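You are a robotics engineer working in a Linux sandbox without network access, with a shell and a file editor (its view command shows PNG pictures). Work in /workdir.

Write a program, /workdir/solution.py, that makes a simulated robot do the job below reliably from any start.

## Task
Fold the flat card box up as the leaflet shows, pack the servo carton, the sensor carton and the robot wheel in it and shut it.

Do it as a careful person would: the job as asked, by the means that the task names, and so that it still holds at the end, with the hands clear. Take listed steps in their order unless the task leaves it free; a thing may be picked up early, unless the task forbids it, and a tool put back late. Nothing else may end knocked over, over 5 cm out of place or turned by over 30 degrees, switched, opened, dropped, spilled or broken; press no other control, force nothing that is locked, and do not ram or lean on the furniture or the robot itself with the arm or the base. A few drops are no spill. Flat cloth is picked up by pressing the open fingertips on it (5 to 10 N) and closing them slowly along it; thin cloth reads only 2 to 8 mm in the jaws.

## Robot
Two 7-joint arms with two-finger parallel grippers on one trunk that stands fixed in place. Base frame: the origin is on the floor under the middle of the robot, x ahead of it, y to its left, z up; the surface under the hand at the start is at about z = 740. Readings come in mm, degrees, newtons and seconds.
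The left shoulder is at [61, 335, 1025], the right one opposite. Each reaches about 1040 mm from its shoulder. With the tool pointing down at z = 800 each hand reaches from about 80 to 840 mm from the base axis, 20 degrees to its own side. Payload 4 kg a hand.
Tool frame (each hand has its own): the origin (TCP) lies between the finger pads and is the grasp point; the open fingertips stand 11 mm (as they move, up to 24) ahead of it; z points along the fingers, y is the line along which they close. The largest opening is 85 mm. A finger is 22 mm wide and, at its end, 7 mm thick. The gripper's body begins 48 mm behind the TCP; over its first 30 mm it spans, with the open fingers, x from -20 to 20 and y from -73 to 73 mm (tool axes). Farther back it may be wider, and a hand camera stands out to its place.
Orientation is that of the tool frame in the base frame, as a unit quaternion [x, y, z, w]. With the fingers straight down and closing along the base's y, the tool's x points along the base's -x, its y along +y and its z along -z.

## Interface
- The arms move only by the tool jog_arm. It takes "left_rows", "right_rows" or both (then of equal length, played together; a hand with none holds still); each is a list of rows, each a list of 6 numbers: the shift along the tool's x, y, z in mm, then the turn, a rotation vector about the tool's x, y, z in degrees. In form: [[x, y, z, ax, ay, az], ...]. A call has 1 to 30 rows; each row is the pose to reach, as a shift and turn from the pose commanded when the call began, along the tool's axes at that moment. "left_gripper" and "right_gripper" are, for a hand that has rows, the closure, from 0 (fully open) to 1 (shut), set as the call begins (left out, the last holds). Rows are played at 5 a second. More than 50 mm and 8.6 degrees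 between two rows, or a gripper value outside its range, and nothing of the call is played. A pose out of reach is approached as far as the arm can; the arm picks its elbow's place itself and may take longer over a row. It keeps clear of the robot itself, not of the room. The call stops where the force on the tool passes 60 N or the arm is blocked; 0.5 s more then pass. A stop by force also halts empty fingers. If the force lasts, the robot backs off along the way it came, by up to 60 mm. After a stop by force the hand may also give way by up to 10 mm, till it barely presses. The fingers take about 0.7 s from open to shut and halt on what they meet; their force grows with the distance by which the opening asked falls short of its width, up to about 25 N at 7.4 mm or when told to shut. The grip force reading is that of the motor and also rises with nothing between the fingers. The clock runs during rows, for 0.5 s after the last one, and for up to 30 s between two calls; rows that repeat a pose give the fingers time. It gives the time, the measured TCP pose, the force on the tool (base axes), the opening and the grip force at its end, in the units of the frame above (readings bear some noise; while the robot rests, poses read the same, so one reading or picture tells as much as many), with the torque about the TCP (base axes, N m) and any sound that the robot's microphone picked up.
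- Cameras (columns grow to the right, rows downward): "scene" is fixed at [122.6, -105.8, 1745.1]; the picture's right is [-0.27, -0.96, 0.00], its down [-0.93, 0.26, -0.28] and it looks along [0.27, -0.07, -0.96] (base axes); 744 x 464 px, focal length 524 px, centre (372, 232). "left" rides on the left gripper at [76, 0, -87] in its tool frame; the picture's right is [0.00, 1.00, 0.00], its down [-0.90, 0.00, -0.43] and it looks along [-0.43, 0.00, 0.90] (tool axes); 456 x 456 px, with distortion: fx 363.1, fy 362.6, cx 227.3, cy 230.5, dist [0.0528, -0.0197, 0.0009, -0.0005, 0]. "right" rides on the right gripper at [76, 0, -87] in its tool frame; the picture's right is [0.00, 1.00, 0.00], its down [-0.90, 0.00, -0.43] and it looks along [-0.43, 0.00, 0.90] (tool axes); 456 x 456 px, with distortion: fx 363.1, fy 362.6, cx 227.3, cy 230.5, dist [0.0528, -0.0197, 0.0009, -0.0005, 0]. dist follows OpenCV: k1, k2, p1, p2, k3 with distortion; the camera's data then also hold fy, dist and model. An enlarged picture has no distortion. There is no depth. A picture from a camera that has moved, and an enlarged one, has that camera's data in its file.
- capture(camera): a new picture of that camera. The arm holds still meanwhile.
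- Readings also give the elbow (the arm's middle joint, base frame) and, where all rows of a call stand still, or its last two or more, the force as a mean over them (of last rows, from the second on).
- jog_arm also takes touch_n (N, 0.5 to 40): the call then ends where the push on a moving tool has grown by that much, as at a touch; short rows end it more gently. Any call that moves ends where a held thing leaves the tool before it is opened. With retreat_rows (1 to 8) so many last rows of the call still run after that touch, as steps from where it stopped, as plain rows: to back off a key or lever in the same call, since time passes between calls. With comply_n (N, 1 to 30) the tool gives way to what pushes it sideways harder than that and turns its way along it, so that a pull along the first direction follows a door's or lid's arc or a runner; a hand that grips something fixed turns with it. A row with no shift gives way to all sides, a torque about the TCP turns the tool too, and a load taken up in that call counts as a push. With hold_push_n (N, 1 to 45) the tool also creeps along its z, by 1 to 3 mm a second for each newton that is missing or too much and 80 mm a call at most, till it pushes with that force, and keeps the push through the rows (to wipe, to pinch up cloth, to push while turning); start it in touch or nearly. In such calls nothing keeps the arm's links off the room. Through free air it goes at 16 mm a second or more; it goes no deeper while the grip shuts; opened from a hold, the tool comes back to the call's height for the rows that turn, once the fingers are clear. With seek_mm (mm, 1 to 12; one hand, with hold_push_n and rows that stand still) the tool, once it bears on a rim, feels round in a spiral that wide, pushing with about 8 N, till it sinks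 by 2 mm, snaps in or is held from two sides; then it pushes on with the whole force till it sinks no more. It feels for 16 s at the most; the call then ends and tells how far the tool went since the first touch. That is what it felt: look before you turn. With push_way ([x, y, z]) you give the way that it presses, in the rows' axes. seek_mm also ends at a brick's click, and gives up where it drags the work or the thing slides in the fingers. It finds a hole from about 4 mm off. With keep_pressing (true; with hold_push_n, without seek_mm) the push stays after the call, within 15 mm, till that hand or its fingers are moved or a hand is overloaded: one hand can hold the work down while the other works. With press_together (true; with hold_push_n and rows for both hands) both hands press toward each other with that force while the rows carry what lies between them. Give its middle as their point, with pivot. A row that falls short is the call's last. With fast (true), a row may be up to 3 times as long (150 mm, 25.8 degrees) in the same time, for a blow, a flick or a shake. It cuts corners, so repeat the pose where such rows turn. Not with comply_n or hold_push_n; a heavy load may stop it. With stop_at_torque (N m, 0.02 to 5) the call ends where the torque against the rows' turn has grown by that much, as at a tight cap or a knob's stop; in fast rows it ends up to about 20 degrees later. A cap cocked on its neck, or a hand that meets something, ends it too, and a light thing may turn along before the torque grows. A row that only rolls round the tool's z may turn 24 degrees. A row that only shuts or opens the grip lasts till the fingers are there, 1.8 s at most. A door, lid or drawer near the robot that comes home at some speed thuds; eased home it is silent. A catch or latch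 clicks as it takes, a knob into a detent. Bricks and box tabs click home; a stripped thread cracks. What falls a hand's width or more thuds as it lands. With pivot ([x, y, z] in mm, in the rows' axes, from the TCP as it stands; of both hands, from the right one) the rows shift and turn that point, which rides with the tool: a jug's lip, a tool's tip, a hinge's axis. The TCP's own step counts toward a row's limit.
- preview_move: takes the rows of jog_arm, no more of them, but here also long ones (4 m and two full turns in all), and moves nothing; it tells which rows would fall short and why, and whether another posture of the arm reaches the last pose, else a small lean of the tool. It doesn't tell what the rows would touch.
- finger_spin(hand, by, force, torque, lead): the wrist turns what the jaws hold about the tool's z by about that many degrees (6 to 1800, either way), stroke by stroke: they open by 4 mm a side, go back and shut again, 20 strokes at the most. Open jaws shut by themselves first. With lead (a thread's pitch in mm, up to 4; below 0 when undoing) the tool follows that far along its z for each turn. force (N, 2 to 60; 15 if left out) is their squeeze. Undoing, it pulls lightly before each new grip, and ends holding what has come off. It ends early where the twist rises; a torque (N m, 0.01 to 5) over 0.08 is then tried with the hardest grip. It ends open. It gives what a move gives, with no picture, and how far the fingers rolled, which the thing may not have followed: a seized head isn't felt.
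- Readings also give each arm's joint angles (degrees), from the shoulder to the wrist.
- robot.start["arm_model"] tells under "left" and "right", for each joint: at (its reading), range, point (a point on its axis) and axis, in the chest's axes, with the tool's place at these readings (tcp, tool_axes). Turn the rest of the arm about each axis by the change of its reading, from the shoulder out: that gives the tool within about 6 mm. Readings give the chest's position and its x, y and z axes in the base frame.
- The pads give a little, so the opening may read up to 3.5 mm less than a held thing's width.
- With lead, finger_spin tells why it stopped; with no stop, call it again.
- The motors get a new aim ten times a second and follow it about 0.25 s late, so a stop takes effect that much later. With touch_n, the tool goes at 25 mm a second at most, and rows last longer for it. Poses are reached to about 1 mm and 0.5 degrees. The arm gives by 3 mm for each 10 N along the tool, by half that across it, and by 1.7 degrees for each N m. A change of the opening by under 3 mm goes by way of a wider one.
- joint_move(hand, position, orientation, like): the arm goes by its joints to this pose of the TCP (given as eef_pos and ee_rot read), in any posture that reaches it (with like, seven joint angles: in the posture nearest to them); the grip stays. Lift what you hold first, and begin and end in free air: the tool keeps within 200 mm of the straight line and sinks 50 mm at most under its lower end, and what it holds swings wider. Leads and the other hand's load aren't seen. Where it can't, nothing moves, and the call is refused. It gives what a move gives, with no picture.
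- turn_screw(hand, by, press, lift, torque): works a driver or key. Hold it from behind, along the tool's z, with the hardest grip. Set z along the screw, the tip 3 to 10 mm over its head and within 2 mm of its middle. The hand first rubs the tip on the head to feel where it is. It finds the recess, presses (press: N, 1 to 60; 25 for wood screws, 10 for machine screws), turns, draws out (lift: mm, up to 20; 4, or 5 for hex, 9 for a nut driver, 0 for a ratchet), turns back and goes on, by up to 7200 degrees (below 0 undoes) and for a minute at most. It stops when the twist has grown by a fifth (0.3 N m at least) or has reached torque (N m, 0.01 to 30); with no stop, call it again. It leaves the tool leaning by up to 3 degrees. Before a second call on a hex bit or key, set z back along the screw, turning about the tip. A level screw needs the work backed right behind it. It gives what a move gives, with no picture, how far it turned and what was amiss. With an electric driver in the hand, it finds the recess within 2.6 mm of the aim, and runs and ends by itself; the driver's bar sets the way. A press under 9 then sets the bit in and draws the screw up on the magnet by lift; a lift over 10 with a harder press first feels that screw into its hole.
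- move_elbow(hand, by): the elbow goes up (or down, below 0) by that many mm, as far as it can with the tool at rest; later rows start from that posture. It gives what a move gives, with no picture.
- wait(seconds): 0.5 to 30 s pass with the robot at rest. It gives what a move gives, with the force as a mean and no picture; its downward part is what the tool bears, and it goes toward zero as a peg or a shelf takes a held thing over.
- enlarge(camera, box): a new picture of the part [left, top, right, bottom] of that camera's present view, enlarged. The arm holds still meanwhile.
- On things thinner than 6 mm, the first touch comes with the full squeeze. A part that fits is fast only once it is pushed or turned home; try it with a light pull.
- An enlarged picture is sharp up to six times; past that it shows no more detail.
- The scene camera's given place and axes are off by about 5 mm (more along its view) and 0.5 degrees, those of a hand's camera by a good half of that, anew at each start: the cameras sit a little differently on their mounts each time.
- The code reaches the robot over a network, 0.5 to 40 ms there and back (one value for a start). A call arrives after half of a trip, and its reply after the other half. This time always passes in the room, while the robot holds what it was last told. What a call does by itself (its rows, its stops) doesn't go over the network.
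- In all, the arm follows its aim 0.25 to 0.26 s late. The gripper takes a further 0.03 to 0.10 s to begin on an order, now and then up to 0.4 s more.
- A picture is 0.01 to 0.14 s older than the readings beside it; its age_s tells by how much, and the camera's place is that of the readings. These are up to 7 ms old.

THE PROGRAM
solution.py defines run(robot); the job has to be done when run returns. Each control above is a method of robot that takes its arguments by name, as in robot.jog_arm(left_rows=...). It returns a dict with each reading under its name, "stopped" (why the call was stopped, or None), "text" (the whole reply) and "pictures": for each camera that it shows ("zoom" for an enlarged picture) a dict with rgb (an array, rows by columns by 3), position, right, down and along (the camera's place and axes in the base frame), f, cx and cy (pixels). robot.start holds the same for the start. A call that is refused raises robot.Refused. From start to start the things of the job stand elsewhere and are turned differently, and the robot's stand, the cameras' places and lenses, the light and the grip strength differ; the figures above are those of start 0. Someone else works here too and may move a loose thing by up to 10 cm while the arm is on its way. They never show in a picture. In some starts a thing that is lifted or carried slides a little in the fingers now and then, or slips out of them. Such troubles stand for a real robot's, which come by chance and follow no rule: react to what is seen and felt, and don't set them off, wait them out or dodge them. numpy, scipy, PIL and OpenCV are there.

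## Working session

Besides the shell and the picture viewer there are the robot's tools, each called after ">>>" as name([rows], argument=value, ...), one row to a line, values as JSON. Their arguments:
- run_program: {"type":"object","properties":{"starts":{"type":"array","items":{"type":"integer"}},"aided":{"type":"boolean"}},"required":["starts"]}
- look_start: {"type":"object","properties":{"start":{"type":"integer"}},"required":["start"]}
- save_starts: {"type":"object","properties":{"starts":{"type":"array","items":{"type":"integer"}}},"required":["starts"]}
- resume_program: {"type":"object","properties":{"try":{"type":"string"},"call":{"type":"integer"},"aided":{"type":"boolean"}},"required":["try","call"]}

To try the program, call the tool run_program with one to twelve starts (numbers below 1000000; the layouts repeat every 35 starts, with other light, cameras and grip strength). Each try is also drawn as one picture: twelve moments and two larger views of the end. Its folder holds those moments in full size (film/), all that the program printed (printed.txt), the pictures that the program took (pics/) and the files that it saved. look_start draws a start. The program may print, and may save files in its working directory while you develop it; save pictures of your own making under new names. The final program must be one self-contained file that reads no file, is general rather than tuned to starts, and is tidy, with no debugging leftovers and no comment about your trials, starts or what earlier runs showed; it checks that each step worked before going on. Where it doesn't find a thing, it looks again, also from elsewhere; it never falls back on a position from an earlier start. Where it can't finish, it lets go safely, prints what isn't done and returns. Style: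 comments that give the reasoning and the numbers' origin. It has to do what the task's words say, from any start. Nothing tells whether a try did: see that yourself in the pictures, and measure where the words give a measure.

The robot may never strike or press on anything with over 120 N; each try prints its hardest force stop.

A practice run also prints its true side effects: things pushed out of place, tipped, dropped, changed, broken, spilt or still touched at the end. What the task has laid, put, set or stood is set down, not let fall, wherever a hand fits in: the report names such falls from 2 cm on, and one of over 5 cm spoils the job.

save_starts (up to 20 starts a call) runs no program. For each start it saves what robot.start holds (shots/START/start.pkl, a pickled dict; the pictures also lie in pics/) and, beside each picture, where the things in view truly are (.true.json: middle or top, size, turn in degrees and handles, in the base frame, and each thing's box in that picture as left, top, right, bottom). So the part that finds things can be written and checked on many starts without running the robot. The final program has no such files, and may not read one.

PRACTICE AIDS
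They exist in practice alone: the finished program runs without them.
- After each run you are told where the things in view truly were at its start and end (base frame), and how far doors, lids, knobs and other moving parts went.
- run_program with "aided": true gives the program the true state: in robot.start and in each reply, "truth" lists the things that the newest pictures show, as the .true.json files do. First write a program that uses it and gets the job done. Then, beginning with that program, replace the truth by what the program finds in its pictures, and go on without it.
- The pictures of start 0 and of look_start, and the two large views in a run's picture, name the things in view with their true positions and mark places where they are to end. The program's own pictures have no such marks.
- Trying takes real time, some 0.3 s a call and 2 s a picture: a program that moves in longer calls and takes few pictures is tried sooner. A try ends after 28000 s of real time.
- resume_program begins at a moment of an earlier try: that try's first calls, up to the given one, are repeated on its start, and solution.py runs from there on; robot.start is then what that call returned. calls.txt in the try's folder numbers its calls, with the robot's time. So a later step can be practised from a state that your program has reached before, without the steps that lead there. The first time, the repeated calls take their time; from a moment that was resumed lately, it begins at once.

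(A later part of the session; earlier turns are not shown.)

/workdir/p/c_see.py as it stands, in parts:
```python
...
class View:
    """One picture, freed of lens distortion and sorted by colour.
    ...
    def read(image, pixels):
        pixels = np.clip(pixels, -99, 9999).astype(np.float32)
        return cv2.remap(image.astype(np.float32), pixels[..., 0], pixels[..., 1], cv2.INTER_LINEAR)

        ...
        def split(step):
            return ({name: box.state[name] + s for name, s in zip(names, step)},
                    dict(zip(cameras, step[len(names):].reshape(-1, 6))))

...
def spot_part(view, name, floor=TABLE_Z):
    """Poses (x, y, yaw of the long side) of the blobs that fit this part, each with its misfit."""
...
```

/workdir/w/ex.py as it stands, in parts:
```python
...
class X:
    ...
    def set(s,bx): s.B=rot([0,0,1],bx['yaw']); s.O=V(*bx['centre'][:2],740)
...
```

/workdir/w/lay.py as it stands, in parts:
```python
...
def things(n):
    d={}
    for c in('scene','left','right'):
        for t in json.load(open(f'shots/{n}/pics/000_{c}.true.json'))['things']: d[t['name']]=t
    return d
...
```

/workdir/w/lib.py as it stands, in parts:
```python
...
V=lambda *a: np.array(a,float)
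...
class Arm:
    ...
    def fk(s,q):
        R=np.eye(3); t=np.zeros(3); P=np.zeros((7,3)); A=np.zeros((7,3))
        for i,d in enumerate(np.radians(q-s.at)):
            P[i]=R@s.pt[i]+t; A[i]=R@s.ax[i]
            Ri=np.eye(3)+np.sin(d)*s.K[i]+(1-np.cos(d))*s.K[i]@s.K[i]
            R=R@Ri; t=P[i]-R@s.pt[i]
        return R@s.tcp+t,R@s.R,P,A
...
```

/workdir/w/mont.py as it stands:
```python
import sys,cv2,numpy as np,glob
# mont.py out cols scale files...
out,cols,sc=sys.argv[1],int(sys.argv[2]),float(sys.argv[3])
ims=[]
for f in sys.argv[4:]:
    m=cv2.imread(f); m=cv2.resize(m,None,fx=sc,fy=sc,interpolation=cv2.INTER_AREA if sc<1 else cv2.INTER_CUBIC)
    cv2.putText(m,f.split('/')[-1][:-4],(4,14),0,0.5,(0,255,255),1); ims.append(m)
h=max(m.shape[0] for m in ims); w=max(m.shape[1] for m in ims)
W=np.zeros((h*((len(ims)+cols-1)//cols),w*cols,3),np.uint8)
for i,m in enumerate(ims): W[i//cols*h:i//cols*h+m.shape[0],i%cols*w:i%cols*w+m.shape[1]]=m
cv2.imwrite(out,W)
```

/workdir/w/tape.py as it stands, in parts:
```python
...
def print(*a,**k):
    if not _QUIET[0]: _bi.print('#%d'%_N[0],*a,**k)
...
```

```bash
cd /workdir && python3 - <<'E'
import pickle,glob,re,collections
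C=collections.Counter(); ex={}; keys=set()
for f in sorted(glob.glob('runs/0*/tape.pkl')):
    try: st,log=pickle.load(open(f,'rb'))
    except Exception as e: continue
    for name,k,r in log:
        keys|=set(r)
        for l in r['text'].split('\n'):
            if l.startswith(('time','chest','left_eef','right_eef','left_ee','right_ee','left_ft','right_ft','left_grip','right_grip','left_joint','right_joint','left_elbow','right_elbow','truth')): continue
            s=re.sub(r'-?[\d.]+','N',l)[:60]; C[s]+=1; ex[s]=(name,l[:330],r.get('stopped'))
for s,c in C.most_common(): print(c,ex[s])
print(keys)
E
grep -h "press\|sq\|slid" runs/03[18]_start2/printed.txt runs/04[01]_start2/printed.txt | head -30
```

```text
1648 ('jog_arm', "left joints allow a turn about the tool's z of: [360.0, -120.0]", None)
858 ('jog_arm', 'left_mean force: [0.09, 0.07, 0.13]', None)
858 ('jog_arm', 'right_mean force: [0.17, -0.32, 0.11]', None)
759 ('capture', 'taken', None)
691 ('jog_arm', "right joints allow a turn about the tool's z of: [100.0, -360.0]", None)
197 ('wait', 'right_still pressing with: 35', None)
33 ('jog_arm', 'stops so far: 2, the hardest at 63 N', None)
26 ('jog_arm', 'stops so far: 2', None)
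18 ('jog_arm', 'stopped in row 9 (left hand): the held thing left the tool; the commanded pose is now the measured one', 'stopped in row 9 (left hand): the held thing left the tool; the commanded pose is now the measured one')
17 ('jog_arm', 'heard: thud', None)
13 ('jog_arm', "stopped in row 20 (left hand): the force on the tool changed by as much as was asked; the commanded pose now lies on the row's line, as far along as the tool got", "stopped in row 20 (left hand): the force on the tool changed by as much as was asked; the commanded pose now lies on the row's line, as far along as the tool got")
9 ('jog_arm', "stopped in row 13 (right hand): the force on the tool changed by as much as was asked; the commanded pose now lies on the row's line, as far along as the tool got", "stopped in row 13 (right hand): the force on the tool changed by as much as was asked; the commanded pose now lies on the row's line, as far along as the tool got")
8 ('jog_arm', 'left hand out of reach, approached as far as the arm can: row 12 (row 12: joint 6, 7 at its end (1 is at the shoulder); short by 20.0 mm and 7.0 degrees)', None)
5 ('jog_arm', 'heard: click, click', None)
4 ('jog_arm', 'right hand out of reach, approached as far as the arm can: row 2 (row 2: the arm would meet the other arm; short by 23.0 mm and 0.0 degrees)', None)
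4 ('jog_arm', 'stopped in row 4 (left hand): the force on the tool passed its limit at 60 N (the readings are from after the stop); the commanded pose is now the measured one', 'stopped in row 4 (left hand): the force on the tool passed its limit at 60 N (the readings are from after the stop); the commanded pose is now the measured one')
2 ('jog_arm', 'stopped in row 2 (left hand): the arm was blocked (arm near the other arm); the commanded pose is now the measured one', 'stopped in row 2 (left hand): the arm was blocked (arm near the other arm); the commanded pose is now the measured one')
{'stopped in row 2 (left hand)', 'stops so far', 'left_joint angles', 'truth', 'left_mean force', 'stopped in row 3 (left hand)', 'time', 'stopped in row 4 (left hand)', 'stopped', 'right_ft_torque', 'left_ft_torque', 'stopped in row 20 (left hand)', 'right_eef_pos', "left joints allow a turn about the tool's z of", 'stopped in row 13 (left hand)', 'right_joint angles', 'chest position', "right joints allow a turn about the tool's z of", 'stopped in row 6 (left hand)', 'right_ft_force', 'stopped in row 17 (left hand)', 'stopped in row 19 (left hand)', 'left hand out of reach, approached as far as the arm can', 'stopped in row 5 (left hand)', 'right_mean force', 'heard', 'stopped in row 12 (right hand)', 'right_still pressing with', 'left_ee_rot', 'right_elbow', 'stopped in row 9 (left hand)', 'left_eef_pos', 'chest axes', 'left_gripper_force', 'taken', 'right_gripper_width', 'stopped in row 13 (right hand)', 'right_gripper_force', 'right hand out of reach, approached as far as the arm can', 'stopped in row 7 (left hand)', 'text', 'pictures', 'right_ee_rot', 'left_ft_force', 'left_elbow', 'left_gripper_width'}
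#94 sq fw -0 iw 0 lfe 89 ls 90 rfe 90 rs 91 wt 1 w0 t231 l [  -0.3 -191.1   -0.2] F[ -0.5 -15.3   2.3]
#158 press -4 t317 r [  0.1 101.9   8.4] F[ 2.7 -1.2 34.7]
#162 sq bw 0 lbe 82 lid 0 rbe 85 w0 t324 l [  0.7 -80.2  19.7] F[-0.1 -4.2 -0.1]
#171 press -12 t344 r [-53.6 215.3   2.2] F[ 7.1  2.2 32.9]
#179 sq bw 32 lid 0 rlw 1 w0 t362 l [130.6 216.1  -0.1] F[12.1 -0.3  3.3]
#189 press -18 t386 l [ 53.2 205.7   2.2] F[  4.  -11.9  33.4]
#193 sq bw 32 llw 5 lid 0 w0 t390 r [-133.4  215.7    3.3] F[-20.8   3.    0.1]
#204 sq bw 31 lid 0 lf 0 w0 t419 r [ 18.6 334.3  -0.1] F[-2.3 29.9  3.5]
#218 press -4 t458 r [ -0.8 200.4   2.4] F[ 2.6  2.9 15.9]
```

```bash
cd /workdir && cat > w/comp.py <<'E'
exec(open('w/lib.py').read())
import glob
from scipy.optimize import least_squares
np.set_printoptions(precision=3,suppress=True,linewidth=200)
D=[];seen=set()
for f in sorted(glob.glob('runs/0[234]*/tape.pkl')):
    st,log=pickle.load(open(f,'rb')); A={h:Arm(st,h) for h in('left','right')}; cmd={}
    for name,k,r in log:
        if name=='joint_move': cmd[k['hand']]=(V(*k['position']),Rot.from_quat(k['orientation']).as_matrix())
        if name!='jog_arm': continue
        for h in A:
            rows=k.get(h+'_rows')
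            if not rows or h not in cmd: continue
            if r['stopped'] or 'reach' in r['text'] or 'hold_push_n' in k: cmd.pop(h); continue
            p,R=cmd[h]; w=V(*rows[-1]); cmd[h]=(p+R@w[:3],R@Rot.from_rotvec(np.radians(w[3:])).as_matrix())
            key=(h,r['time'],tuple(r[h+'_eef_pos']))
            if key in seen or len(rows)<2 or rows[-1]!=rows[-2]: continue
            seen.add(key)
            F=V(*r.get(h+'_mean force',r[h+'_ft_force'])); T=V(*r[h+'_ft_torque'])*1000
            if np.linalg.norm(F)<5 or r[h+'_gripper_width']>1: continue
            t,Q,P,Ax=A[h].fk(V(*r[h+'_joint angles'])); J=np.r_[np.cross(Ax,t-P).T,Ax.T]
            Rm=Rot.from_quat(r[h+'_ee_rot']).as_matrix()
            D.append((J,Rm,np.r_[F,T],np.r_[V(*r[h+'_eef_pos'])-cmd[h][0],Rot.from_matrix(Rm@cmd[h][1].T).as_rotvec()],V(*r[h+'_eef_pos'])-t))
print(len(D))
def pred(c,J,R,w): 
    d=J@(c[:7]*1e-6*(J.T@w)); d[:3]+=R@(c[[7,7,8]]*(R.T@w[:3])); d[3:]+=c[9]*1e-6*w[3:]; return d
W=V(1,1,1,100,100,100)
f=least_squares(lambda c:np.concatenate([(pred(c,J,R,w)-d)*W for J,R,w,d,_ in D]),np.ones(10)*.3,loss='soft_l1',bounds=(0,100))
print(f.x, 'rms',np.sqrt((f.fun.reshape(-1,6)**2).mean(0)),'med',np.median(abs(f.fun.reshape(-1,6)),0),'raw',np.sqrt(np.mean([(d*W)**2 for *_,d,_ in D],0)))
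np.set_printoptions(precision=1)
for J,R,w,d,e in D[::len(D)//16]: print(w[:3],(d*W),(pred(f.x,J,R,w)*W),e)
E
python3 w/comp.py
```

```text
144
[ 0.934  1.06   1.016  0.774  1.042  1.588  0.     0.193  0.293 28.472] rms [1.06  0.796 0.937 0.235 0.232 0.215] med [0.65  0.527 0.628 0.15  0.147 0.135] raw [5.056 4.094 9.231 0.852 1.218 0.496]
[ 1.9 -0.3  5.7] [-0.2 -1.   1.9  0.  -0.2 -0. ] [ 2.1 -1.2  3.8 -0.6 -0.5  0.1] [-0.4  0.2  0.2]
[ 9.8  0.7 -0.2] [ 5.   0.1  2.   0.2 -1.8  0.2] [ 6.5  0.2  2.1  0.3 -1.6 -0.2] [-0.  -0.2 -0.3]
[-2.9  2.6 14. ] [ 1.6 -0.5  9.6 -0.2 -0.2 -0.2] [ 0.1 -1.2  8.4 -0.3 -0.1 -0. ] [-0.5  0.3  0.4]
[18.5  0.6  2.5] [13.   0.1  4.8  0.3 -3.6 -0.2] [13.1  0.1  5.6  0.4 -3.6 -0.4] [-0.2 -0.1 -0.5]
[6.2 1.  2.5] [ 5.5  1.4  3.5  0.2 -1.2 -0. ] [ 4.7  0.8  2.4  0.3 -1.3 -0.1] [-0.4  0.9  0.1]
[-3.8  3.6 10.6] [-1.3  1.3  7.6 -0.2 -0.  -0. ] [-1.   0.2  5.7  0.1  0.2 -0. ] [-0.7  0.3  0.6]
[-1.3 -0.1 15.3] [-0.5 -1.2  7.4 -0.4 -0.2 -0. ] [ 1.5 -0.7  6.9 -0.2 -0.3 -0. ] [ 0.1 -0.2  0.4]
[13.9  0.4  0.4] [ 9.2 -1.   3.2  0.6 -2.4 -0.4] [10.1 -1.3  3.4  0.6 -2.2 -0.6] [-0.7 -0.4 -0.6]
[0.2 3.3 6.2] [ 0.8  0.3  2.8 -0.1 -0.4 -0. ] [ 1.   1.3  2.9 -0.1 -0.2  0.2] [-0.5  0.7 -0. ]
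[ 5.5 -0.2 10.6] [ 3.7  0.5  4.9  0.6 -0.8 -0.5] [ 5.4  0.8  7.1  0.5 -1.  -0.2] [-1.2  0.5  0.1]
[-5.8 -1.6  0.3] [-3.3  0.6  0.3  0.1  0.4 -0.6] [-3.3 -0.6 -0.2  0.1  0.5 -0.5] [-0.6  0.5 -0. ]
[ -2.5 -16.5   8.9] [ -0.  -13.1   4.5  -2.3  -0.6  -0.9] [  0.  -11.8   6.3  -2.4  -0.8  -0.8] [-0.1 -0.2  0.3]
[-4.2  0.6 16.5] [-0.4 -1.9  5.6 -0.4 -0.  -0.3] [-0.4 -1.3  7.5 -0.3 -0.2 -0.1] [-0.4  0.1  0. ]
[-10.7   0.8   3.4] [-8.5 -1.1  0.9  0.2  1.2 -0.3] [-8.6 -1.   1.2  0.2  1.3 -0.6] [-0.8  0.6 -0.4]
[-12.2   0.1   3.3] [-11.5  -1.2   1.1  -0.2   1.6  -0.7] [-10.1  -1.7   1.3  -0.    1.5  -0.7] [-0.7  0.1 -0.2]
[ 0.2 -6.  -0.4] [ 0.1 -1.6 -0.3 -0.6 -0.   0.1] [ 0.2 -2.8 -0.1 -0.5  0.  -0.3] [0.2 0.3 0.4]
```

```bash
cd /workdir; for r in 031 032 037 038; do echo == $r; grep -v "^ *>>" runs/${r}_start2/printed.txt | cut -c1-150 | tail -n $( [ $r = 031 ] && echo 42 || ([ $r = 037 ] && echo 19 || echo 8) ); done
```

```text
== 031
#84 ears lbe 83 lfe 90 ls 80 rbe 86 rfe 90 rs 79 wt 1 [-2. -2.  1.] -179 0
#87 push lfe 90 ls 80 rfe 90 rs 92 w0 t218 l [103.4 -45.6  32.3] F[5.8 1.4 0.4]
#88 off lfe 90 ls 80 rfe 90 rs 92 w0 t220 l [125.2 -45.6  80.1] F[0.1 0.2 0.2]
#90 push lfe 90 ls 92 rfe 90 rs 91 w0 t225 l [-104.2  -45.8   32. ] F[-7.6  1.2 -2.5]
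#91 off lfe 90 ls 90 rfe 90 rs 91 w0 t227 l [-127.1  -45.3   81.1] F[0.  0.3 0.4]
#94 sq fw -0 iw 0 lfe 89 ls 90 rfe 90 rs 91 wt 1 w0 t231 l [  -0.3 -191.1   -0.2] F[ -0.5 -15.3   2.3]
#95 up fw 28 iw 12 lfe 89 ls 90 rfe 90 rs 91 wt 18 w0 t235 l [  -0.2 -160.2   71.3] F[ 0.1 -3.1  0.7]
#96 off fw 8 iw 0 lfe 89 ls 90 rfe 90 rs 91 wt 5 w0 t238 l [  -0.2 -197.1    4.2] F[-0.2  0.5 -0.3]
#97 90 fw 83 iw 5 lfe 89 ls 90 rfe 90 rs 91 wt 11 w0 t244 l [  1.1 -82.6  93.8] F[-0.1 -0.8  0.5]
#98 roll fw 90 iw 12 lfe 90 ls 90 rfe 90 rs 91 wt 34 w0 t246 l [  0.9 -51.7  85. ] F[-0.4 -3.9  1.5]
#99 roll fw 90 iw 12 lfe 90 ls 90 rfe 90 rs 91 wt 52 w0 t248 l [  0.6 -39.7  76.3] F[ 0.9 -2.3  1.6]
#100 roll fw 90 iw 12 lfe 90 ls 90 rfe 90 rs 91 wt 67 w0 t249 l [  0.7 -33.2  65.9] F[ 0.2 -1.4  2.6]
#101 roll fw 90 iw 11 lfe 90 ls 90 rfe 90 rs 91 wt 79 w0 t250 l [  1.3 -29.3  56.5] F[-0.8 -3.   5.1]
#102 roll fw 90 iw 10 lfe 90 ls 90 rfe 90 rs 91 wt 97 w0 t252 l [  0.6 -26.8  47.3] F[-0.3 -1.2  3.7]
#103 roll fw 90 iw 23 lfe 90 ls 90 rfe 90 rs 91 wt 99 w0 t253 l [ -0.2 -25.4  39.2] F[ 0.3 -0.6  5.9]
#104 roll fw 90 iw 41 lfe 90 ls 90 rfe 90 rs 91 wt 98 w0 t254 l [  0.4 -28.6  28.2] F[-1.8  2.5  2.9]
#107 end fw 90 iw 41 lbe 83 lfe 90 ls 90 rbe 86 rfe 90 rs 91 wt 98 [0. 1. 1.] -179 0
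== 032
#107 end fw 90 iw 41 lbe 83 lfe 90 ls 90 rbe 86 rfe 90 rs 91 wt 98 [0. 1. 1.] -179 0
#108 lock fw 90 iw 55 lfe 90 ls 90 rfe 90 rs 91 wt 98 w0 t256 l [  0.7 -34.8  22.6] F[-0.1  3.7  4.2]
#109 lock fw 90 iw 60 lfe 90 ls 90 rfe 90 rs 91 wt 98 w0 t257 l [  0.6 -37.1  21.5] F[1.3 6.9 4.4]
#110 lock fw 89 iw 63 lfe 90 ls 90 rfe 90 rs 91 wt 97 w0 t258 l [  0.6 -39.2  21.8] F[1.3 9.6 6.2]
#111 lock fw 89 iw 64 lfe 90 ls 90 rfe 90 rs 91 wt 96 w0 t259 l [  0.4 -41.3  22.9] F[-0.2 11.8  7. ]
#112 lock fw 89 iw 64 lfe 90 ls 90 rfe 90 rs 91 wt 96 w0 t260 l [  0.2 -41.9  22.8] F[ 2.8 16.5  8.9]
#113 lock fw 89 iw 64 lfe 90 ls 90 rfe 90 rs 91 wt 96 w0 t261 l [ -0.8 -43.9  23.6] F[ 2.1 18.8  9.5]
#117 end fw 52 iw 35 lbe 83 lfe 89 ls 90 rbe 86 rfe 90 rs 91 wt 56 [-1.1 -3.   1. ] -179 0
== 037
#129 w33 fw 88 iw 56 lfe 90 ls 90 rfe 90 rs 91 wt 86 w34 t281 l [ -0.4 -80.4  18.9] F[ 1.2 -0.1  1.6]
#130 w34 fw 88 iw 58 lfe 90 ls 90 rfe 90 rs 91 wt 92 w35 t282 l [ -0.8 -79.8   9. ] F[1.4 0.2 2.8]
#131 w34 fw 89 iw 59 lfe 90 ls 90 rfe 90 rs 91 wt 93 w35 t283 l [ -0.1 -81.2   3.3] F[-0.5  1.9 -0.9]
#132 w34 fw 89 iw 59 lfe 90 ls 90 rfe 90 rs 91 wt 93 w35 t284 l [ -0.1 -81.2   3.4] F[ 0.2  2.2 -0.8]
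#133 shut fw 90 iw 109 lfe 90 ls 90 rfe 90 rs 91 wt 71 w9 t286 l [  0.3 -74.8   3.9] F[-0.7 -3.8  0.2]
#134 shut fw 90 iw 109 lfe 90 ls 90 rfe 90 rs 91 wt 71 w10 t288 l [  0.  -74.8   6.1] F[ 1.3  6.7 -7.1]
#135 shut fw 90 iw 109 lfe 90 ls 90 rfe 90 rs 91 wt 71 w10 t290 l [ -0.3 -76.    8.4] F[ -0.7  13.3 -10. ]
#136 shut fw 90 iw 110 lfe 90 ls 90 rfe 90 rs 91 wt 70 w10 t291 l [ -0.3 -77.7   9.9] F[ -0.9  15.7 -11.4]
#137 shut fw 90 iw 110 lfe 90 ls 90 rfe 90 rs 91 wt 70 w10 t293 l [ -0.3 -78.2   9.9] F[ -0.8  14.3 -11.2]
#138 shut fw 90 iw 109 lfe 90 ls 90 rfe 90 rs 91 wt 71 w10 t295 l [ -0.3 -78.5   6.5] F[-0.8 10.3 -7.6]
#139 shut fw 90 iw 108 lfe 90 ls 90 rfe 90 rs 91 wt 72 w9 t297 l [ -0.3 -78.4   4.3] F[-0.3  2.4  1. ]
#140 open fw 90 iw 103 lfe 90 ls 90 rfe 90 rs 91 wt 76 w29 t298 l [  0.1 -78.    7. ] F[0.1 0.3 0.1]
#144 end fw 90 iw 103 lbe 82 lfe 90 ls 90 rbe 85 rs 91 wt 76 [0. 0. 1.] -179 0
== 038
#144 end fw 90 iw 103 lbe 82 lfe 90 ls 90 rbe 85 rs 91 wt 76 [0. 0. 1.] -179 0
#146    >> ['heard: click, click']
#146 seat fw 90 iw 99 ls 90 rs 91 wt 80 w0 t303 l [  0.5 -74.   56.7] F[0.7 0.2 3.6]
#147 seat fw 90 iw 94 ls 90 rs 91 wt 85 w0 t304 l [  0.4 -73.   55.6] F[ 4.1 -0.7 16.5]
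#148 seat fw 90 iw 86 ls 90 rs 91 wt 94 w0 t306 l [  0.4 -72.7  54.6] F[ 6.5 -1.6 27.6]
#149 seat fw 90 iw 86 ls 90 rs 91 wt 94 w0 t307 l [  0.3 -72.7  54.5] F[ 9.6 -2.9 39.1]
#150 seat fw 90 iw 86 ls 90 rs 91 wt 94 w0 t309 l [  0.2 -72.6  54.4] F[10.6 -4.7 50.3]
#154 end fw 90 iw 85 lbe 82 lfe 90 ls 90 rbe 85 rs 91 wt 94 [0. 1. 1.] -179 0
```

```bash
cd /workdir && for r in 040 041 042; do echo == $r; grep -v "^ *>>" runs/${r}_start2/printed.txt | cut -c1-170 | tail -n $( [ $r = 040 ] && echo 28 || ([ $r = 041 ] && echo 14 || echo 18) ); done; python3 w/mont.py w/m.png 5 0.7 $(ls runs/038_start2/pics/*[th].png runs/041_start2/pics/*[th].png runs/042_start2/pics/*[th].png | grep -v "/000" | tail -15)
```

```text
== 040
#154 end fw 90 iw 85 lbe 82 lfe 90 ls 90 rbe 85 rs 91 wt 94 [0. 1. 1.] -179 0
#158 press -4 t317 r [  0.1 101.9   8.4] F[ 2.7 -1.2 34.7]
#162 sq bw 0 lbe 82 lid 0 rbe 85 w0 t324 l [  0.7 -80.2  19.7] F[-0.1 -4.2 -0.1]
#163 arc bw 30 lbe 84 lid 0 rbe 86 w0 t327 l [  0.6 -49.   98.9] F[-0.2 -6.5  3.2]
#164 arc bw 60 lbe 88 lid 0 rbe 88 w0 t330 l [  0.6  18.1 152.5] F[ 2.5 -4.3  7.4]
#165 arc bw 91 lbe 94 lid 1 rbe 94 w0 t333 l [  0.1 107.7 165.7] F[ 0.  -4.   7.4]
#168 rel bw 33 fw 90 iw 89 lbe 84 lfe 90 ls 89 rbe 86 rs 90 wt 90 [ 0.3 16.  46. ] -179 33
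#171 press -12 t344 r [-53.6 215.3   2.2] F[ 7.1  2.2 32.9]
#173 lid bw 32 fw 90 iw 89 lbe 84 ls 89 rbe 86 rs 90 wt 90 [ 0.3 16.  45. ] -179 32
#174    >> ['left hand out of reach, approached as far as the arm can: row 12 (row 12: joint 6, 7 at its end (1 is at the shoulder); short by 20.0 mm and 7.0 degrees)']
Traceback (most recent call last):
  File "solution.py", line 364, in run
    try: _run(t)
         ~~~~^^^
  File "solution.py", line 335, in run
    x=prefix(robot); x.b.truth(); repush(x); front(x); lock(x); pinch(x); seat(x); back(x); wings(x); lower(x)
                                                                                            ~~~~~^^^
  File "solution.py", line 321, in wings
    x.mv(left=[((100,-20,200),tool((1,-1))),((170,100,170),NEAR),((170,215,75),NEAR)])
    ~~~~^^^^^^^^^^^^^^^^^^^^^^^^^^^^^^^^^^^^^^^^^^^^^^^^^^^^^^^^^^^^^^^^^^^^^^^^^^^^^^
  File "solution.py", line 126, in mv
    return s.b.play(paths,grip,**kw)
           ~~~~~~~~^^^^^^^^^^^^^^^^^
  File "solution.py", line 31, in play
    if 'out of reach' in r['text'] or 'blocked' in r['text']: raise Exception(str((r['left_joint angles'],r['right_joint angles'])))
                                                              ^^^^^^^^^^^^^^^^^^^^^^^^^^^^^^^^^^^^^^^^^^^^^^^^^^^^^^^^^^^^^^^^^^^^^^
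Exception: ([108.2, 77.7, 120.5, 99.2, -71.2, 117.1, -175.4], [-3.2, 43.2, -30.9, 113.6, 39.6, 34.0, -53.8])

== 041
#196 90 bw 32 llw 88 lid 0 w0 t399 r [-90.9 214.4  24.8] F[-5.6 -1.6 -1.5]
#197 over bw 32 llw 172 lid 0 w0 t405 r [-50.6 215.4   7.8] F[-0.7  0.8  9.1]
#198 rel bw 32 llw 98 lid 0 w0 t409 r [-119.3  214.8   75.4] F[0.5 0.5 1.5]
#204 sq bw 31 lid 0 lf 0 w0 t419 r [ 18.6 334.3  -0.1] F[-2.3 29.9  3.5]
#205 up bw 31 lid 0 lf 59 w0 t423 r [ 18.6 313.9  29.6] F[-1.1  3.6  0.8]
#206 off bw 31 lid 0 lf 28 w0 t425 r [ 19.6 329.3   3.9] F[-0.   4.4  1.2]
#207 90 bw 31 lid 0 lf 93 w0 t428 r [ 19.9 289.4  23.6] F[-0.1  6.  -0.4]
#208 over bw 31 lid 0 lf 124 w0 t433 r [ 20.  269.6  33.4] F[0.6 2.7 0.7]
#209 rel bw 31 lid 0 lf 69 w0 t436 r [ 17.9 318.1  74.1] F[1.2 0.2 0.6]
#214 end bw 31 fw 90 iw 89 lbe 84 llw 98 ls 89 lf 69 rbe 86 rlw 98 rs 90 wt 90 [ 1.2 13.  43. ] -178 31
#218 press -4 t458 r [ -0.8 200.4   2.4] F[ 2.6  2.9 15.9]
#221 down bw -0 lid 0 w0 t462 l [  0.1 -78.8  55.5] F[ 3.1 -0.4 16.4]
#222 lid bw 3 lid -0 w0 t465 l [ -0.  -78.7  55.5] F[ 2.7 -1.1 16.2]
#226 end bw 3 fw 90 iw 89 lbe 82 llw 98 ls 89 lf 69 rbe 85 rlw 98 rs 90 wt 90 [2. 2. 1.] -178 0
== 042
#214 end bw 31 fw 90 iw 89 lbe 84 llw 98 ls 89 lf 69 rbe 86 rlw 98 rs 90 wt 90 [ 1.2 13.  43. ] -178 31
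#218 down bw 28 lid -1 w0 t458 l [  0.1 -80.1  57. ] F[-0.1 -0.4  0. ] r [ -0.6 184.5  56.4] F[0.2 0.3 0.8]
#222 end bw 28 fw 90 iw 89 lbe 83 llw 98 ls 89 lid -1 lf 69 rbe 85 rlw 98 rs 90 wt 90 [2. 1. 1.] -178 0
#226 hold bw 28 llw 98 ls 89 lid -1 lf 69 rlw 98 rs 90 w0 t465 l [ -1.4 -76.7  55.2] F[ 1.9 -2.7 27.4] r [ -0.7 285.1  74.8] F[ 0.2  0.4 -0.2]
#227 65 bw 64 llw 98 ls 89 lid 3 lf 69 rlw 98 rs 90 w0 t468 l [ -1.5 -76.7  55.2] F[ 1.1 -2.2 27.7] r [  0.8 159.4 176.4] F[ 0.3  1.2 -0.8]
#228 90 bw 87 llw 98 ls 89 lid 6 lf 69 rlw 98 rs 90 w0 t471 l [ -1.5 -76.6  55.1] F[ 1.9 -1.1 27. ] r [ -0.4  81.7 136.1] F[-0.5  0.4 -0.8]
#229 lid bw 90 llw 98 ls 89 lid 29 lf 69 rlw 98 rs 90 w0 t473 l [ -1.5 -76.6  55.1] F[ 1.5 -1.9 27.1] r [ -0.2  50.6 112.5] F[-1.4  1.7  1.1]
#230 lid bw 90 llw 98 ls 89 lid 52 lf 69 rlw 98 rs 90 w0 t474 l [ -1.6 -76.6  55.1] F[ 1.  -1.4 27.4] r [-0.4 43.4 84.9] F[-0.4  1.7  1.6]
#231 free bw 90 llw 98 ls 89 lid 51 lf 69 rlw 98 rs 90 w0 t476 l [   0.6 -118.7  114.9] F[-0.7  0.7  0. ] r [-0.6 43.2 84.9] F[0.  0.9 2.3]
#232 20 bw 90 llw 98 ls 89 lid 67 lf 69 rlw 98 rs 90 w0 t479 l [   0.5 -110.1  105.3] F[ 0.4 -0.6 -0.3] r [-0.7 38.7 73.7] F[-0.4 -0.8  5.8]
#233 tuck bw 90 llw 98 ls 89 lid 67 lf 69 rlw 98 rs 90 w0 t480 l [  0.5 -79.7  97.8] F[ 0.5 -0.  -0.6] r [-0.7 38.7 73.5] F[ 0.2 -0.1  5.7]
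#234 tuck bw 89 llw 98 ls 89 lid 71 lf 94 rlw 98 rs 90 w0 t482 l [  0.2 -70.6  87. ] F[-0.3 -2.6  0.5] r [-0.7 39.8 72.9] F[0.8 1.  4.2]
#235 tuck bw 88 llw 98 ls 89 lid 73 lf 115 rlw 98 rs 90 w0 t483 l [  0.  -61.7  82.8] F[-0.9 -4.3  0. ] r [-0.8 40.6 72. ] F[0.5 2.4 3.6]
#236 in bw 90 llw 98 ls 89 lid 78 lf 116 rlw 98 rs 90 w0 t485 l [  0.2 -66.4  63.6] F[-0.8 -3.4  0.5] r [-1.  37.4 69. ] F[ 1.8  3.6 19.9]
#237 off bw 90 llw 98 ls 90 lid 92 lf 88 rlw 98 rs 90 w0 t488 l [ -0.2 -51.9 109.7] F[ 0.2 -0.5  0.1] r [-0.8 36.3 63.9] F[-0.1  0.6  6.6]
#238 shut bw 90 llw 98 ls 90 lid 92 lf 88 rlw 98 rs 90 w0 t491 l [  0.3 -50.6  54.2] F[ 2.6 -0.9  9.9] r [-1.  36.2 63.4] F[ 2.2  2.5 23.6]
#242 end bw 88 fw 90 iw 88 lbe 90 llw 98 ls 90 lid 95 lf 85 rbe 90 rlw 98 rs 90 wt 91 [1. 1. 1.] -178 0
```

View /workdir/w/m.png

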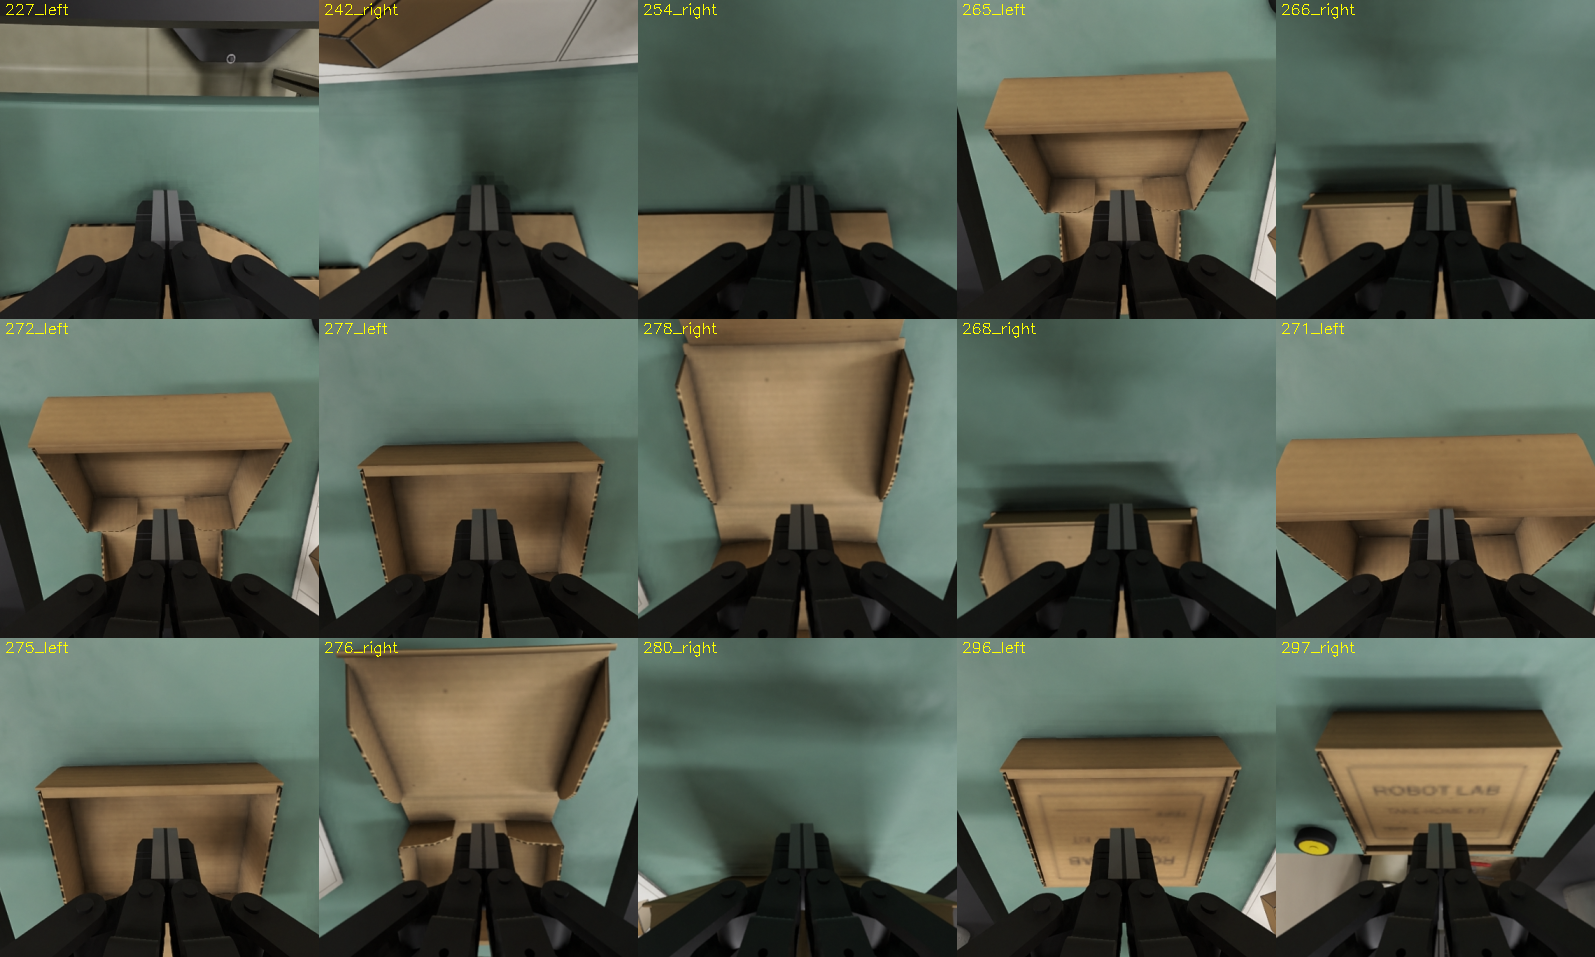

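```bash
cd /workdir && cat > w/geo2.py <<'E'
exec(open('w/tv.py').read().split("if __name__")[0])
sys.path.insert(0,'w'); from lay import things
IT={}
for n in range(35):
    s=pickle.load(open(f'shots/{n}/start.pkl','rb')); T=things(n)
    V=[View(p,c,np.zeros(6)) for c,p in s['pictures'].items()]
    o=[];IT[n]={}
    for k in PARTS:
        if k in T: p=vec(*T[k]['centre'][:2],T[k]['yaw'])
        else:
            c=sorted([(m,list(p)) for v in V for p,m in spot_part(v,k)])
            if not c: o.append('none'); continue
            p=vec(*c[0][1])
        IT[n][k]=p; o.append('%4d %4d %4d d%3d'%(*p,np.linalg.norm([p[0]-61,p[1]-335,55])))
    P=[p[:2] for p in IT[n].values()]
    print(n,' | '.join(o),'gap %d'%min([np.linalg.norm(a-b) for i,a in enumerate(P) for b in P[:i]] or [0]))
pickle.dump(IT,open('w/items.pkl','wb'))
E
python3 w/geo2.py
```

```text
0  392   93  -72 d413 |  289  -40 -175 d442 |  425  -12   20 d505 gap 110
1  401   63 -123 d438 |  308   53   44 d378 |  562  -28  -11 d621 gap 93
2  411   88  141 d431 |  248  -61 -115 d441 |  561  141  131 d539 gap 159
3  314  248   93 d273 |  501  254 -107 d450 |  549  145 -102 d526 gap 119
4  398  156   65 d385 |  482  205 -173 d444 |  510   81  114 d518 gap 97
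5  321  111   34 d347 |  409   95   11 d426 |  548  188   25 d511 gap 89
6  314  284  -35 d263 |  647  209  -21 d601 |  511  247   11 d461 gap 141
7  381  183 -163 d358 |  677  137   51 d649 |  493  116  -60 d487 gap 130
8  399  176 -120 d377 |  502  178  -75 d471 |  316   85  -15 d361 gap 103
9  552  131   -9 d534 |  690   95  177 d675 |  421  105  -21 d430 gap 133
10  391  182   35 d367 |  552   -3  104 d598 |  482   86  -23 d492 gap 113
11  484   99   70 d487 |  304   54  -63 d375 |  665   27  -16 d680 gap 185
12  450  217   99 d410 |  334  239  -63 d294 |  493  301 -176 d436 gap 94
13  412  142   23 d404 |  520   80  150 d527 |  635   12  -75 d660 gap 124
14  352  195   21 d327 |  402  100  -82 d417 |  544  116  -45 d533 gap 107
15  654   74  -39 d650 |  523  106  178 d518 |  644  184 -118 d604 gap 110
16  288   90  -58 d338 |  409  116  -63 d414 |  581   -8 -166 d625 gap 123
17  343  168  -73 d332 |  620   65 -103 d623 |  588  156  -66 d559 gap 96
18  530  214  101 d487 |  571  119   69 d556 |  398  185  -99 d372 gap 103
19  430   93  179 d444 |  725  138   15 d694 |  608   67  -82 d611 gap 136
20  529   71  -19 d540 |  361   85  120 d394 |  423   -4   89 d498 gap 108
21  278  245   92 d241 |  542  -19  -10 d599 |  503  182 -135 d470 gap 204
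22  305  106   62 d339 |  278  208    4 d257 |  458  138   76 d446 gap 105
23  363  131  152 d368 |  725   58  124 d721 |  538  114 -119 d528 gap 175
24  309  172 -179 d301 |  555  106 -121 d547 |  447  136   61 d437 gap 112
25  436  178  -95 d410 |  650   25 -133 d667 |  522  192   19 d485 gap 87
26  404   68  -91 d438 |  518  -12   44 d576 |  622   53  -72 d630 gap 122
27  646   36  117 d659 |  341   87 -117 d378 |  406  222   90 d367 gap 149
28  452  110  155 d454 |  359  -47  -47 d487 |  591  160   54 d560 gap 147
29  605  240   20 d554 |  465  240 -114 d418 |  542  115   25 d531 gap 139
30  314   69  168 d371 |  422  186   73 d394 |  528   65 -153 d542 gap 159
31  488   43  -13 d520 |  292  207 -163 d269 |  487  127 -173 d477 gap 84
32  520  184   17 d486 |  364  196  -18 d337 |  468   83  -80 d481 gap 113
33  349  -13  -33 d455 |  517   64  -95 d533 |  620  176  -18 d583 gap 152
34  387   64   84 d427 |  622  131   95 d599 |  596   33   44 d616 gap 101
```

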